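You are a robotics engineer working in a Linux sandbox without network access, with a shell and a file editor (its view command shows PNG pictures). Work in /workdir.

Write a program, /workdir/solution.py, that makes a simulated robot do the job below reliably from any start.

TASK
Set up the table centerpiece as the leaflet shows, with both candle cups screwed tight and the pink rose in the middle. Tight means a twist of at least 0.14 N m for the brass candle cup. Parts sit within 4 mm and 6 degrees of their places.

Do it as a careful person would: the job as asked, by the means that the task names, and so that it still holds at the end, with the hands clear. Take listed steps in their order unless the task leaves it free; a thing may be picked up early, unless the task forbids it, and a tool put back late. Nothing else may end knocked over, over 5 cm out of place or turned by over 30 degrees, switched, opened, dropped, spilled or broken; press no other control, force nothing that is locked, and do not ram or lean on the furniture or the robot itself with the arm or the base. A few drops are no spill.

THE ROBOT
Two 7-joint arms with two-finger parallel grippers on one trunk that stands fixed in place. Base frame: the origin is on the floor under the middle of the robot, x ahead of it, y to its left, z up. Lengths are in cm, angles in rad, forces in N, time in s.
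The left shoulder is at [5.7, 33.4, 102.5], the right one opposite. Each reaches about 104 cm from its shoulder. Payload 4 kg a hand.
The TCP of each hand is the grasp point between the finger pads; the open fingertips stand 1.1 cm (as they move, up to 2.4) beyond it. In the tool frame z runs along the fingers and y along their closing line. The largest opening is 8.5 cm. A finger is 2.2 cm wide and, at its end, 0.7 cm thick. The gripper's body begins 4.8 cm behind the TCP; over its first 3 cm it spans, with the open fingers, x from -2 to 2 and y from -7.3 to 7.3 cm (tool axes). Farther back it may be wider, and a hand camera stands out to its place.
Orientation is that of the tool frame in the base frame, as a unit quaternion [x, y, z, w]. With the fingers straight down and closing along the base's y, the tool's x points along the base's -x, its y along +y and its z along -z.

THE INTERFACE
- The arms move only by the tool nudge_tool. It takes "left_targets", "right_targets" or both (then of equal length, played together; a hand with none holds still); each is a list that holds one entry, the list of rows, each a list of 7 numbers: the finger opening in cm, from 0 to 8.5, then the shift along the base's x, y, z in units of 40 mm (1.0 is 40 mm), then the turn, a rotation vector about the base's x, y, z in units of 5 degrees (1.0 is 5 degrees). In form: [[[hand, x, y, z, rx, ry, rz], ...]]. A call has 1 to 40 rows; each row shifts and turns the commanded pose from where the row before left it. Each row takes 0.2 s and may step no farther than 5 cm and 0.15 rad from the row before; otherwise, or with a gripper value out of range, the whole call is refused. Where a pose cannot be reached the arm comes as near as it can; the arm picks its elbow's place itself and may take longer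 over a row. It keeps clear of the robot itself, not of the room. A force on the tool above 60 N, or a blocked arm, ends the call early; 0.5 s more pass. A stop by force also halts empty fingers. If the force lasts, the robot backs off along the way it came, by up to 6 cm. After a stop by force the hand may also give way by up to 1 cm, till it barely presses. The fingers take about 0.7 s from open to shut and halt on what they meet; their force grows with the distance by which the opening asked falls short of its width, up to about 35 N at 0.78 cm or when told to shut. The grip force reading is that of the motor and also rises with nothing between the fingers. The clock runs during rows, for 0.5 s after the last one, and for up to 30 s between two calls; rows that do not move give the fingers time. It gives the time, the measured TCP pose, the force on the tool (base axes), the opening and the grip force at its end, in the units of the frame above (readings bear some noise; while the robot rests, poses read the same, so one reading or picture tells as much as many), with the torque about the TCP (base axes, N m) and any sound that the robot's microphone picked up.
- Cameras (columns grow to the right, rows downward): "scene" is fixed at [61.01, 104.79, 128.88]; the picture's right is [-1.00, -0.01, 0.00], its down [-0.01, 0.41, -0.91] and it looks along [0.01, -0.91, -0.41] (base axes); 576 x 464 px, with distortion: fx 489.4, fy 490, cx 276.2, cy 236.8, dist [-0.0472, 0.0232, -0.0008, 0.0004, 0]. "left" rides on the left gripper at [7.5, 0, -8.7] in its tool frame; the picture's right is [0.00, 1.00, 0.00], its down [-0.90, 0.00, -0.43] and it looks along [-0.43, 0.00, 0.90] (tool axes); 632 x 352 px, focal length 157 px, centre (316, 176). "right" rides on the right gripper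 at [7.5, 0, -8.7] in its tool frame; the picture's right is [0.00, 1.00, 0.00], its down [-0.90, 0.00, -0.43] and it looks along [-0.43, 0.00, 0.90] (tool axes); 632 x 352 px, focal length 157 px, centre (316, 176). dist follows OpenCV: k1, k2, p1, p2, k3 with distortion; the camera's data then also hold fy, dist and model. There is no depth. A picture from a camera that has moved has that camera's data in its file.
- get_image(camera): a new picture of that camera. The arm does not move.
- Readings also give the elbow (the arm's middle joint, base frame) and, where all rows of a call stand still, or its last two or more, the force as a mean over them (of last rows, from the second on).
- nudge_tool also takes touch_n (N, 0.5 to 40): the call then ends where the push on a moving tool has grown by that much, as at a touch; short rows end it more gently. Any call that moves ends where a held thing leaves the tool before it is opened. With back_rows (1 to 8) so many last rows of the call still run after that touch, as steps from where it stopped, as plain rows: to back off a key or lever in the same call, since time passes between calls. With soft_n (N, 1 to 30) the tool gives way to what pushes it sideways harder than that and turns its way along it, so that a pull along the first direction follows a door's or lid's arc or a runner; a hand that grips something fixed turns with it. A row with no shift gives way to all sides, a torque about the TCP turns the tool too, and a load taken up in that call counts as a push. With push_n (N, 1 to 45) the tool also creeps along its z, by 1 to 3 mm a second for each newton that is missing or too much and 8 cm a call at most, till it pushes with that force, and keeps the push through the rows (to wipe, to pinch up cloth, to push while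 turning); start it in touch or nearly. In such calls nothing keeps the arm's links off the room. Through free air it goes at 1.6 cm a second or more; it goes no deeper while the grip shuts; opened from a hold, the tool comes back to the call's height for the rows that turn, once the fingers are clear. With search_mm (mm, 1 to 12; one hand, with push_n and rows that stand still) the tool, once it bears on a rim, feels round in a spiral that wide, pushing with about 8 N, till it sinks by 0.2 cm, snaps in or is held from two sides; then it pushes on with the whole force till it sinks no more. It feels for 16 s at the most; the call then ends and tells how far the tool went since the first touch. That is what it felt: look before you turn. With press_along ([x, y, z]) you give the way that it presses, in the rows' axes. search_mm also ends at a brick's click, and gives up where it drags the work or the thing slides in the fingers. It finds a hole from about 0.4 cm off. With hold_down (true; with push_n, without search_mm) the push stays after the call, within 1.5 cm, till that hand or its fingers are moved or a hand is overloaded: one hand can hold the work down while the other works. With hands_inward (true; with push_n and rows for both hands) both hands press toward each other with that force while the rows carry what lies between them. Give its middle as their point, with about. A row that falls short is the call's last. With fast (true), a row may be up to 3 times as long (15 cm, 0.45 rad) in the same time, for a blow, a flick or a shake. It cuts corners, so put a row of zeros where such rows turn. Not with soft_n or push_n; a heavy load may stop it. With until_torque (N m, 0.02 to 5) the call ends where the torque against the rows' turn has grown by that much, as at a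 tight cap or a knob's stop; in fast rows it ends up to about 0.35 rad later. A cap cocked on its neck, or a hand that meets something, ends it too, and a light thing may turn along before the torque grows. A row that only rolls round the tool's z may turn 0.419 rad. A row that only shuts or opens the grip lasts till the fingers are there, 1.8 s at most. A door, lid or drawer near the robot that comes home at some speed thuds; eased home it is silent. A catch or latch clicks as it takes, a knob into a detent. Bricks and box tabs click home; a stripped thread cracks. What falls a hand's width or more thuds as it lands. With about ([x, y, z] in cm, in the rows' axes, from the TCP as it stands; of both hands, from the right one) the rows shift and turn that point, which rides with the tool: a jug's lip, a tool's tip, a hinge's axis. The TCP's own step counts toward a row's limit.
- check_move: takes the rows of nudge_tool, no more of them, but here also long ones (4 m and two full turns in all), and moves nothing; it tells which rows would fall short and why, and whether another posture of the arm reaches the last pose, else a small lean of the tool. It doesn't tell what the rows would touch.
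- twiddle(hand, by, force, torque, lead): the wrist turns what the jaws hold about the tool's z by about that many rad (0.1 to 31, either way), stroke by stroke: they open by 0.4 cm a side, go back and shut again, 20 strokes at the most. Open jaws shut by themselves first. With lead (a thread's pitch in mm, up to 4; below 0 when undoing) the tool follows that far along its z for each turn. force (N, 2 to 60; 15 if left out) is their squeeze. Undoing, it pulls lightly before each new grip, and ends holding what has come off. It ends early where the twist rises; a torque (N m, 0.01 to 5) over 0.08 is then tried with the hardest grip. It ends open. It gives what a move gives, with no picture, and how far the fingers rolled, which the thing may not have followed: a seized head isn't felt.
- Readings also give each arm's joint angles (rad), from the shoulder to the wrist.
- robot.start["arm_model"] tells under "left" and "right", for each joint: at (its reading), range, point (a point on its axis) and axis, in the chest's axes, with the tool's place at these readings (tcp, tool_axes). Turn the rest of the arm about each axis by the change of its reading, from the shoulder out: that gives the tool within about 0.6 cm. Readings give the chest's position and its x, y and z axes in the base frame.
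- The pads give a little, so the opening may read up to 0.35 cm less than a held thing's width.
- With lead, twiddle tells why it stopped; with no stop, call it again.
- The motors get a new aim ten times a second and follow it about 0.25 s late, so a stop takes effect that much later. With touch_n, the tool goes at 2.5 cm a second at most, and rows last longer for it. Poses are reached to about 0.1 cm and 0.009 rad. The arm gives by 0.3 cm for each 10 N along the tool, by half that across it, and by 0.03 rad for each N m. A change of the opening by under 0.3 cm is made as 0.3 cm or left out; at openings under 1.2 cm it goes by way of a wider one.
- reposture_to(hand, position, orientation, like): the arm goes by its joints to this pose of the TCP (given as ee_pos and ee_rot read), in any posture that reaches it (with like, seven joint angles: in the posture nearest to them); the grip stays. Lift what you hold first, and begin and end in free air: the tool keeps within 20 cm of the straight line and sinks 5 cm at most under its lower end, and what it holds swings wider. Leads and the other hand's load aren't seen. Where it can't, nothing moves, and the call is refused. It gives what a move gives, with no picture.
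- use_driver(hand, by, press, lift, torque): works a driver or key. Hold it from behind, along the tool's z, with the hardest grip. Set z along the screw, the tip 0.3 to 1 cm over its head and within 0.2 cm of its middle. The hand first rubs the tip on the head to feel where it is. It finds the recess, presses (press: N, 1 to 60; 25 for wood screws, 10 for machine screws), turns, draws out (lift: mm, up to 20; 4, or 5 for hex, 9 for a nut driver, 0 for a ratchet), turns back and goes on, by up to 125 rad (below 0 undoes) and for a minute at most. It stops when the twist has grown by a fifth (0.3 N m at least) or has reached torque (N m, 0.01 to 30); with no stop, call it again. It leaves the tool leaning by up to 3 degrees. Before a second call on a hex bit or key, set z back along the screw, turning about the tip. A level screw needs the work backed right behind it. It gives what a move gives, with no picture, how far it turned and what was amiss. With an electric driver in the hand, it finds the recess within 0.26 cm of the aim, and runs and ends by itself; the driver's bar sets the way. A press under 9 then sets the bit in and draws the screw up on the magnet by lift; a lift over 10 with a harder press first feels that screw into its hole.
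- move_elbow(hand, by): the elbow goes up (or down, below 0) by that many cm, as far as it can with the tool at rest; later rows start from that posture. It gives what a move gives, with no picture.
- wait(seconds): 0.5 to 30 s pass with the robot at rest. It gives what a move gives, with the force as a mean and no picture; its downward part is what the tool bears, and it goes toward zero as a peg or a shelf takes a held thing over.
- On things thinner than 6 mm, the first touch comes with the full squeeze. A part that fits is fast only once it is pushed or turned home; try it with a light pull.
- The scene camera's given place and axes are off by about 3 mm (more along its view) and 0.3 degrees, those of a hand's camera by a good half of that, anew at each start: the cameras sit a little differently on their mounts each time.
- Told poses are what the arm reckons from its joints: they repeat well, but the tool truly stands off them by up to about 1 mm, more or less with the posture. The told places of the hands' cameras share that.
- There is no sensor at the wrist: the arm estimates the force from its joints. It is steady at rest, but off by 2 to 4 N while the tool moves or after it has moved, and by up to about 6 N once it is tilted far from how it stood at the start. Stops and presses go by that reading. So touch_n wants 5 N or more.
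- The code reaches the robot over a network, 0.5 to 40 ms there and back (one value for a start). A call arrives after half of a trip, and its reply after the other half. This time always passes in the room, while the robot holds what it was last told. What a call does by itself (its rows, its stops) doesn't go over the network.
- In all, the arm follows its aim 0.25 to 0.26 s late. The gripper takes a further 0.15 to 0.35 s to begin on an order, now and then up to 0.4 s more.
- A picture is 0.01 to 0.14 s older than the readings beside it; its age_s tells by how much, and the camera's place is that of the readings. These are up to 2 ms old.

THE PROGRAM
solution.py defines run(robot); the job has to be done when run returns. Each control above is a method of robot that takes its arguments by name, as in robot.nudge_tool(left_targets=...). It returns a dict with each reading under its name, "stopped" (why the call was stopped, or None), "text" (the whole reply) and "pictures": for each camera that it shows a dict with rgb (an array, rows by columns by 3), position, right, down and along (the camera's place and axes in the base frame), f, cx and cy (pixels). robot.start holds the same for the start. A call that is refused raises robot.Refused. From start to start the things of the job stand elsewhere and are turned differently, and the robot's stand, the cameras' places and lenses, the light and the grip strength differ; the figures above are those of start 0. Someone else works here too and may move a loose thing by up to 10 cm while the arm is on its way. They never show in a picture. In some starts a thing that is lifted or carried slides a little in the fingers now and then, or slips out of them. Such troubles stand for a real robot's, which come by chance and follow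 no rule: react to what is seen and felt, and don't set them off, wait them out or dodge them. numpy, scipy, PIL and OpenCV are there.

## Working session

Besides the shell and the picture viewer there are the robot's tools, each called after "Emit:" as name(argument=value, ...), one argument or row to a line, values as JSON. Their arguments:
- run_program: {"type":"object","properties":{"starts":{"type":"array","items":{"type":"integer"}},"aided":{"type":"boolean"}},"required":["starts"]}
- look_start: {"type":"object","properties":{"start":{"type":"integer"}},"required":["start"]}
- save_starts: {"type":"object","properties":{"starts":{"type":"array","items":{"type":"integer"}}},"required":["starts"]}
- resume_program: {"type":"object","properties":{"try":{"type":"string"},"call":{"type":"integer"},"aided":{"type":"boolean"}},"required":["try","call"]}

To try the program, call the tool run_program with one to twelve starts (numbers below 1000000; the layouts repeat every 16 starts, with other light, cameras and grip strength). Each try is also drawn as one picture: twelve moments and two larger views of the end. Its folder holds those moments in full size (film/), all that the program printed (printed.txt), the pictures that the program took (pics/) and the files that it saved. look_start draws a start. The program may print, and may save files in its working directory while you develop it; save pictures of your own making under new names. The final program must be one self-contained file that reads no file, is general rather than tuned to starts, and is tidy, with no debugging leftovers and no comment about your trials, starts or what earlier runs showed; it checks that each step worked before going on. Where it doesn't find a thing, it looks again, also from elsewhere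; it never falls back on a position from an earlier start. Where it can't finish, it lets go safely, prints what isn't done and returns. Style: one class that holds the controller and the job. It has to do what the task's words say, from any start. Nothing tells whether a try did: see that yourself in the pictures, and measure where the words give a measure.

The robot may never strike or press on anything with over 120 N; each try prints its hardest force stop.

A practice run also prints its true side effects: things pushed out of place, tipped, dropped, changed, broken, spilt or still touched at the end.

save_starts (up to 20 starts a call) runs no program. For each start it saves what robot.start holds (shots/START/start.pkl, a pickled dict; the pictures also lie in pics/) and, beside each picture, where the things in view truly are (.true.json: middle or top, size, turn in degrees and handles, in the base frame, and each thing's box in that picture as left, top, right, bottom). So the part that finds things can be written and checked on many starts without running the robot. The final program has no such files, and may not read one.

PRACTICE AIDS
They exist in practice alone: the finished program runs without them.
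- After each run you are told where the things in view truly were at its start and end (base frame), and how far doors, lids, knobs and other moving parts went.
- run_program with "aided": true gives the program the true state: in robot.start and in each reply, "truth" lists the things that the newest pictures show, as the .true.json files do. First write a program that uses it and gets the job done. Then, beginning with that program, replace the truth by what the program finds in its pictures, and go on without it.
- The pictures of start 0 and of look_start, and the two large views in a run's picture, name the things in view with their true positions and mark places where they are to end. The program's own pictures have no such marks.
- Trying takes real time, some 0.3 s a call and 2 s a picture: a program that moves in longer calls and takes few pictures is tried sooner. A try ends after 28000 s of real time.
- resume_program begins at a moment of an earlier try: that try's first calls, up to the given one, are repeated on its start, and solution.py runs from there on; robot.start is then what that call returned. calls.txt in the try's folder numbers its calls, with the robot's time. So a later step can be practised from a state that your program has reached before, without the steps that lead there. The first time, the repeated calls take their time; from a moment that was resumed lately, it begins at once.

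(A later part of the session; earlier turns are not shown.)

```bash
cd /workdir; ls; ls dev runs; cat dev/ex1.py; cat dev/cam.py; cat dev/mont.py; cat tr.py
```

```text
dev
pics
runs
shots
solution.py
start0
tr.py
v
dev:
cam.py
ex0.py
ex1.py
iktest.py
kin.py
mont.py
top.py

runs:
002_start10
003_start0
004_start0
005_start0
006_start0
007_start0
008_start0
009_start0
010_start0
011_start0
012_start0
013_start0
013_start1
013_start2
013_start3
013_start4
013_start5
013_start6
013_start7
import numpy as np, os, sys, time, pickle
from scipy.spatial.transform import Rotation as Rot
def tool(az, tilt, roll=180.0):
    """z leans from straight down by tilt toward azimuth az; roll 180: camera outward/up"""
    return (Rot.from_euler('z',az,degrees=True)*Rot.from_euler('y',180-tilt,degrees=True)*Rot.from_euler('z',roll,degrees=True))
def Rz(a): return Rot.from_euler('z',a).as_matrix()
def Ry(a): return Rot.from_euler('y',a).as_matrix()
def wrap(a): return (a+np.pi)%(2*np.pi)-np.pi
LIM=np.array([3.054,2.199,3.054,2.53,3.054,2.042,3.054])
def ik(h,p,R,sw):
    sg=1 if h=='left' else -1
    S=np.array([6,33*sg,102.48]);L1,L2,L3=42.08,31.43,30.95
    R=R.as_matrix();W=np.array(p)-R[:,2]*L3;d=W-S;D=np.linalg.norm(d);u=d/D
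    c=(D*D-L1*L1-L2*L2)/(2*L1*L2)
    if c>1: c=0.999
    q4=np.arccos(c);a=np.arctan2(L2*np.sin(q4),L1+L2*c)
    up=np.array([0,0,1.])-u*u[2];up/=np.linalg.norm(up);side=np.cross(up,u)*sg
    n=up*np.cos(sw)+side*np.sin(sw)
    z3=u*np.cos(a)+n*np.sin(a);x3=u*np.sin(a)-n*np.cos(a);R3=np.stack([x3,np.cross(z3,x3),z3],1)
    q1=np.arctan2(z3[1],z3[0]);q2=np.arccos(z3[2]);q3=np.arctan2(R3[2,1],-R3[2,0])
    M=(R3@Ry(q4)).T@R@np.diag([-1,-1,1.])
    out=[]
    for s in(1,-1):
        q6=s*np.arccos(M[2,2]);q5=np.arctan2(s*M[1,2],s*M[0,2]);q7=np.arctan2(s*M[2,1],-s*M[2,0])
        out.append(np.array([-sg*q1,q2,sg*q3,q4,sg*q5,q6,sg*q7]))
    return out
def best(h,p,R):
    c=[(np.sum((q/LIM)**6*[1,1,1,0,1,1,1])+0.3*(sw-0.3)**2+0.2*(q[4]/2)**2,i,q) for i,sw in enumerate(np.linspace(-0.6,1.4,21)) for q in ik(h,p,R,sw)]
    return min(c,key=lambda t:t[0])[2]
class X:
    def __init__(s,robot):
        s.r=robot; s.o=robot.start; s.truth=robot.start.get('truth')
        s.w={h:8.5 for h in('left','right')}
        if 'left_ee_pos' not in s.o: s.o=robot.wait(seconds=0.5)
    def p(s,h): return np.array(s.o[h+'_ee_pos'])
    def R(s,h): return Rot.from_quat(s.o[h+'_ee_rot'])
    def rows(s,h,p,R,w,step,astep):
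        d=np.array(p)-s.p(h); rv=(R*s.R(h).inv()).as_rotvec()
        n=max(1,int(np.ceil(max(np.linalg.norm(d)/step,np.linalg.norm(rv)/astep))))
        return [[w,*(d/n/4),*(np.degrees(rv)/n/5)]]*n
    def nudge(s,h,rows,**kw):
        rows=[[float(v) for v in r] for r in rows]
        for i in range(0,len(rows),40):
            s.o=s.r.nudge_tool(**{h+'_targets':[rows[i:i+40]]},**kw)
            if s.o['stopped']: break
        s.w[h]=rows[-1][0]
        s.show(h);return s.o
    def go(s,h,p,R=None,w=None,step=3.0,astep=0.12,extra=0,**kw):
        R=s.R(h) if R is None else R
        w=s.w[h] if w is None else w
        return s.nudge(h,s.rows(h,p,R,w,step,astep)+[[w,0,0,0,0,0,0]]*extra,**kw)
    def by(s,h,d,**kw): return s.go(h,s.p(h)+d,**kw)
    def grip(s,h,w): return s.nudge(h,[[w,0,0,0,0,0,0]]*2)
    def rep(s,h,p,R):
        q=best(h,p,R);print('like',np.round(q,2))
        s.o=s.r.reposture_to(hand=h,position=[float(v) for v in p],orientation=[float(v) for v in R.as_quat()],like=[float(v) for v in q]);s.show(h)
    def show(s,h):
        o=s.o
        ex=[l for l in o['text'].split('\n') if not l.startswith(('left_','right_','time','chest','left joints','right joints','hardest press','stops so'))]
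        print(h[0],'t',o['time'],o[h+'_ee_pos'],'z',np.round(s.R(h).as_matrix()[:,2],3),'F',o[h+'_ft_force'],'T',o[h+'_ft_torque'],'w',o[h+'_width'],o[h+'_grasp_force'],'q',np.round(o[h+'_joint angles'],2).tolist(),ex or '')
    def pic(s,c):
        o=s.r.get_image(camera=c); s.truth=o.get('truth'); return o
    def find(s,name,near):
        T=[t for t in s.truth if name in t['name']]
        t=min(T,key=lambda t:np.linalg.norm(np.array(t['centre'][:2])-near[:2]));print('  truth',t['name'],t['centre'],t['yaw'],t['tilt'],t['foot_top_z']);return t
    def path(s,h,poses,w,**kw):
        p,R=s.p(h),s.R(h);rows=[]
        for p1,R1 in poses:
            rows.append([w,*((p1-p)/4),*(np.degrees((R1*R.inv()).as_rotvec())/5)]);p,R=p1,R1
        return s.nudge(h,rows,**kw)
    def tr(s,name,near):
        T=[t for t in s.o['truth'] if name in t['name']]
        t=min(T,key=lambda t:np.linalg.norm(np.array(t['centre'][:2])-near[:2]));return t['centre'],t['yaw'],t['tilt'],t['foot_top_z'][0]
def zt(R): return R.as_matrix()[:,2]
import json,cv2,numpy as np
def load(path):
    d=json.load(open(path[:-4]+'.json')); d={k:(np.array(v) if isinstance(v,list) else v) for k,v in d.items()}
    d['rgb']=cv2.imread(path)[:,:,::-1].copy(); return d
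def proj(c,P):
    D=np.asarray(P,float)-c['position']; z=D@c['along']; x=D@c['right']/z;y=D@c['down']/z
    if 'dist' in c:
        k1,k2,p1,p2,k3=c['dist'];r=x*x+y*y;g=1+k1*r+k2*r*r+k3*r**3
        x,y=x*g+2*p1*x*y+p2*(r+2*x*x),y*g+p1*(r+2*y*y)+2*p2*x*y
    return np.stack([c['cx']+c['f']*x,c['cy']+c.get('fy',c['f'])*y],-1)
def rect(c,o,u,v,ur,vr,res):
    U,V=np.meshgrid(np.arange(ur[0],ur[1],res),np.arange(vr[0],vr[1],res))
    p=proj(c,np.array(o)+U[...,None]*np.array(u)+V[...,None]*np.array(v)).astype(np.float32)-0.5
    return cv2.remap(c['rgb'],p[...,0],p[...,1],cv2.INTER_CUBIC)
def grid(im,ur,vr,res,step=1):
    im=im.copy()
    for a in np.arange(np.ceil(ur[0]),ur[1],step):
        x=int(round((a-ur[0])/res)); cv2.line(im,(x,0),(x,12),(255,0,255),1);cv2.putText(im,'%g'%a,(x+2,24),0,0.4,(255,0,255),1)
        for b in np.arange(np.ceil(vr[0]),vr[1],step): cv2.circle(im,(x,int(round((b-vr[0])/res))),1,(0,255,255),-1)
    for b in np.arange(np.ceil(vr[0]),vr[1],step): cv2.putText(im,'%g'%b,(2,int(round((b-vr[0])/res))),0,0.4,(255,0,255),1)
    return im
import sys,cv2,numpy as np
# mont.py out scale cols files...
out,sc,cols=sys.argv[1],float(sys.argv[2]),int(sys.argv[3])
ims=[]
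for f in sys.argv[4:]:
    crop=None
    if ':' in f: f,c=f.split(':');crop=[int(v) for v in c.split(',')]
    i=cv2.imread(f)
    if crop: i=i[crop[1]:crop[3],crop[0]:crop[2]]
    i=cv2.resize(i,None,fx=sc,fy=sc,interpolation=cv2.INTER_CUBIC if sc>=1 else cv2.INTER_AREA)
    cv2.putText(i,f.split('/')[-1][:-4],(3,14),0,0.5,(255,0,255),1)
    ims.append(i)
H=max(i.shape[0] for i in ims);W=max(i.shape[1] for i in ims)
ims=[cv2.copyMakeBorder(i,0,H-i.shape[0],0,W-i.shape[1],0) for i in ims]
while len(ims)%cols: ims.append(np.zeros_like(ims[0]))
cv2.imwrite(out,np.vstack([np.hstack(ims[i:i+cols]) for i in range(0,len(ims),cols)]))
import json,pickle,numpy as np
def truth(s):
    T=[]
    for c in ['scene','left','right']:
        for t in json.load(open(f'/workdir/shots/{s}/pics/000_{c}.true.json'))['things']:
            if not any(u['name']==t['name'] and u['centre']==t['centre'] for u in T): T.append(t)
    return T
if __name__=='__main__':
  for s in range(16):
    d=pickle.load(open(f'shots/{s}/start.pkl','rb'))
    print('==',s,d['left_ee_pos'],d['right_ee_pos'],d['chest position'],'cam',d['pictures']['scene']['position'],d['pictures']['scene']['f'],d['pictures']['left']['f'],d['pictures']['right']['f'])
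    for t in sorted(truth(s),key=lambda t:t['name']):
        ex={k:v for k,v in t.items() if k not in('name','centre','size','yaw','tilt','foot_top_z','box')}
        print('  ',t['name'][:14].ljust(14),t['centre'],t['yaw'],t['tilt'],t['size'] if t['name'] in ('centerpiece base','rose holder') or 'hold' in t['name'] or 'leaf' in t['name'] else '',ex or '')
```

View /workdir/start0/pics/000_scene.png

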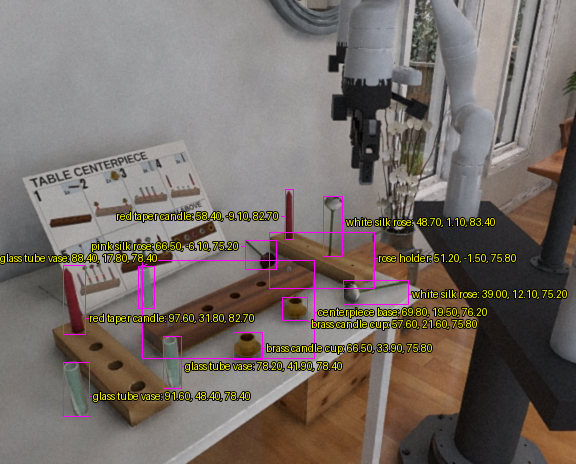

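```bash
cd /workdir; cat dev/top.py; ls v; python tr.py | cut -c1-110 | head -75; cat runs/013_start0/printed.txt | tail -5
```

```text
import sys;sys.path.insert(0,'/workdir')
from tr import truth
import cv2,numpy as np
ims=[]
S=4
def P(x,y): return (int((70-y)*S),int((120-x)*S))
for s in range(16):
    im=np.full((125*S,115*S,3),255,np.uint8)
    for c in ((6,33),(6,-33)):
        cv2.circle(im,P(*c),73*S,(200,200,200),1);cv2.circle(im,P(*c),104*S,(200,200,200),1);cv2.circle(im,P(*c),5*S,(0,0,0),1)
    for t in truth(s):
        x,y,z=t['centre'];n=t['name'];a=np.radians(t['yaw'])
        if 'base' in n or 'holder' in n or 'leaf' in n:
            u=np.array([np.cos(a),np.sin(a)])*t['size'][0]/2;v=np.array([-np.sin(a),np.cos(a)])*t['size'][1]/2
            cv2.polylines(im,[np.array([P(*(np.array([x,y])+i*u+j*v)) for i,j in((1,1),(1,-1),(-1,-1),(-1,1))])],True,(40,60,120),2)
        elif 'cup' in n: cv2.circle(im,P(x,y),int(2.5*S),(0,160,200),2)
        elif 'tube' in n: cv2.circle(im,P(x,y),int(1.1*S),(120,200,0),2)
        elif 'candle' in n: cv2.circle(im,P(x,y),int(1.1*S),(0,0,220),-1)
        else:
            col=(200,100,255) if 'pink' in n else (120,120,120)
            cv2.circle(im,P(x,y),int(8.8*S*abs(np.sin(np.radians(t['tilt']))))+3,col,1)
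    cv2.putText(im,str(s),(5,25),0,1,(0,0,0),2)
    ims.append(im)
cv2.imwrite('/workdir/v/top.png',np.vstack([np.hstack(ims[i*4:i*4+4]) for i in range(4)]))
a.png
leaf.png
sc0.png
sc1.png
sc2.png
sc3.png
top.png
== 0 [47.25, 26.98, 106.33] [44.27, -12.47, 109.74] [0.01, 0.01, 102.48] cam [ 61.01 104.79 128.88] 489.4 157.
   brass candle c [66.5, 33.9, 75.8] 83.0 0  
   brass candle c [57.6, 21.6, 75.8] -134.0 0  
   centerpiece ba [69.8, 19.5, 76.2] -136.0 0 [38.0, 8.5, 4.5] 
   glass tube vas [78.2, 41.9, 78.4] -158.0 0  
   glass tube vas [88.4, 17.8, 78.4] -162.0 0  
   glass tube vas [91.6, 48.4, 78.4] 101.0 0  
   pink silk rose [66.5, -6.1, 75.2] -159.0 84  
   red taper cand [97.6, 31.8, 82.7] -135.0 0  
   red taper cand [58.4, -9.1, 82.7] -137.0 0  
   rose holder    [51.2, -1.5, 75.8] -137.0 0 [7.0, 28.0, 3.6] 
   white silk ros [39.0, 12.1, 75.2] 118.0 84  
   white silk ros [48.7, 1.1, 83.4] -57.0 1  
== 1 [41.51, 19.88, 107.7] [42.97, -16.32, 112.03] [-0.02, -0.0, 102.49] cam [ 71.02 131.61 146.52] 600.9 157.
   brass candle c [72.5, -5.7, 75.8] 46.0 0  
   brass candle c [60.6, 15.6, 75.8] -152.0 0  
   centerpiece ba [67.3, 8.5, 76.2] -135.0 0 [38.0, 8.5, 4.5] 
   glass tube vas [67.2, 31.7, 78.4] -79.0 0  
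   glass tube vas [101.8, 25.2, 78.4] 49.0 0  
   glass tube vas [79.7, 6.9, 78.4] 57.0 0  
   pink silk rose [69.6, -6.2, 75.8] -21.0 88  
   red taper cand [96.7, 18.2, 82.7] -137.0 0  
   red taper cand [57.1, -22.6, 82.7] -140.0 0  
   rose holder    [50.4, -14.5, 75.8] -140.0 0 [7.0, 28.0, 3.6] 
   white silk ros [39.7, 6.3, 75.2] -66.0 84  
   white silk ros [48.1, -11.8, 83.4] -60.0 1  
== 2 [43.3, 32.82, 111.56] [37.53, -2.48, 113.32] [0.01, 0.01, 102.48] cam [-16.94  11.11 129.06] 584.3 157.2 
   brass candle c [79.0, 20.0, 75.8] 74.0 0  
   brass candle c [65.2, 38.6, 75.8] -157.0 0  
   centerpiece ba [65.4, 21.2, 76.2] -132.0 0 [38.0, 8.5, 4.5] 
   glass tube vas [94.8, 46.4, 78.4] -92.0 0  
   glass tube vas [60.1, 42.7, 78.4] -85.0 0  
   glass tube vas [68.8, 47.4, 78.4] -121.0 0  
   pink silk rose [44.0, -2.0, 75.2] -129.0 84  
   red taper cand [92.6, 32.0, 82.7] -139.0 0  
   red taper cand [55.2, -3.5, 82.7] -135.0 0  
   rose holder    [47.7, 3.9, 75.8] -135.0 0 [7.0, 28.0, 3.6] 
   white silk ros [40.2, 21.2, 75.0] 55.0 83  
   white silk ros [60.5, 5.5, 77.1] 79.0 71  
== 3 [41.5, 19.89, 113.19] [42.5, -17.61, 109.26] [-0.0, -0.01, 102.47] cam [ 91.14  96.01 114.39] 535.2 157.2
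   brass candle c [77.8, 9.5, 75.8] 116.0 0  
   brass candle c [48.3, 12.4, 75.8] -155.0 0  
   centerpiece ba [65.7, 12.0, 76.2] -137.0 0 [38.0, 8.5, 4.5] 
   glass tube vas [72.6, 45.0, 78.4] 6.0 0  
   glass tube vas [85.7, 41.0, 78.4] -75.0 0  
   glass tube vas [72.6, 33.8, 78.4] -113.0 0  
   pink silk rose [53.0, -20.9, 75.2] -117.0 84  
   red taper cand [91.2, 22.3, 82.7] -135.0 0  
   red taper cand [51.6, -14.1, 82.7] -135.0 0  
   rose holder    [44.2, -6.7, 75.8] -135.0 0 [7.0, 28.0, 3.6] 
   white silk ros [45.3, 4.2, 75.2] 13.0 84  
   white silk ros [64.5, -12.7, 75.2] 119.0 84  
== 4 [40.68, 36.07, 113.75] [37.64, -0.16, 107.33] [-0.0, -0.02, 102.48] cam [ 86.86 123.12 125.69] 503.4 157.
   brass candle c [96.3, 53.0, 75.8] 80.0 0  
   brass candle c [47.6, 26.9, 75.8] -161.0 0  
   centerpiece ba [64.3, 26.2, 76.2] -135.0 0 [38.0, 8.5, 4.5] 
   glass tube vas [80.8, 21.1, 78.4] -82.0 0  
   glass tube vas [53.7, 38.5, 78.4] -115.0 0  
   glass tube vas [69.2, 49.9, 78.4] -129.0 0  
   pink silk rose [59.9, 6.9, 75.2] -99.0 84  
   red taper cand [90.8, 40.2, 82.7] -134.0 0  
   red taper cand [52.0, -3.7, 82.7] -140.0 0  
   rose holder    [45.2, 4.3, 75.8] -140.0 0 [7.0, 28.0, 3.6] 
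   white silk ros [32.7, 24.6, 75.2] 127.0 84  
   white silk ros [42.8, 7.0, 83.4] -60.0 1  
== 5 [43.52, 32.54, 115.08] [37.55, -1.74, 103.66] [0.0, 0.0, 102.5] cam [ 76.89 148.08 139.38] 600.9 157.2 15
   brass candle c [69.7, 13.5, 75.8] -66.0 0  
   brass candle c [45.3, 28.3, 75.8] -114.0 0  
   centerpiece ba [62.0, 24.6, 76.2] -135.0 0 [38.0, 8.5, 4.5] 
   centerpiece le [76.5, -5.1, 87.3] -132.0 0 [42.0, 19.3, 26.5] 
   glass tube vas [92.2, 41.7, 78.4] -106.0 0  
   glass tube vas [52.4, 35.6, 78.4] 150.0 0  
   glass tube vas [78.6, 23.0, 78.4] 62.0 0  
   pink silk rose [54.8, 0.1, 75.2] 168.0 84  
   red taper cand [90.0, 32.3, 82.7] -136.0 0  
           ~~~~~~~~~~~~^^
Refused: it found no way there; nothing moved
```

```bash
cd /workdir; python dev/mont.py v/all_scene.png 0.85 4 $(for i in 0 1 2 3 4 5 6 7 8 9 10 11 12 13 14 15; do echo shots/$i/pics/000_scene.png:0,100,480,464; done)
```

```text
(no output)
```

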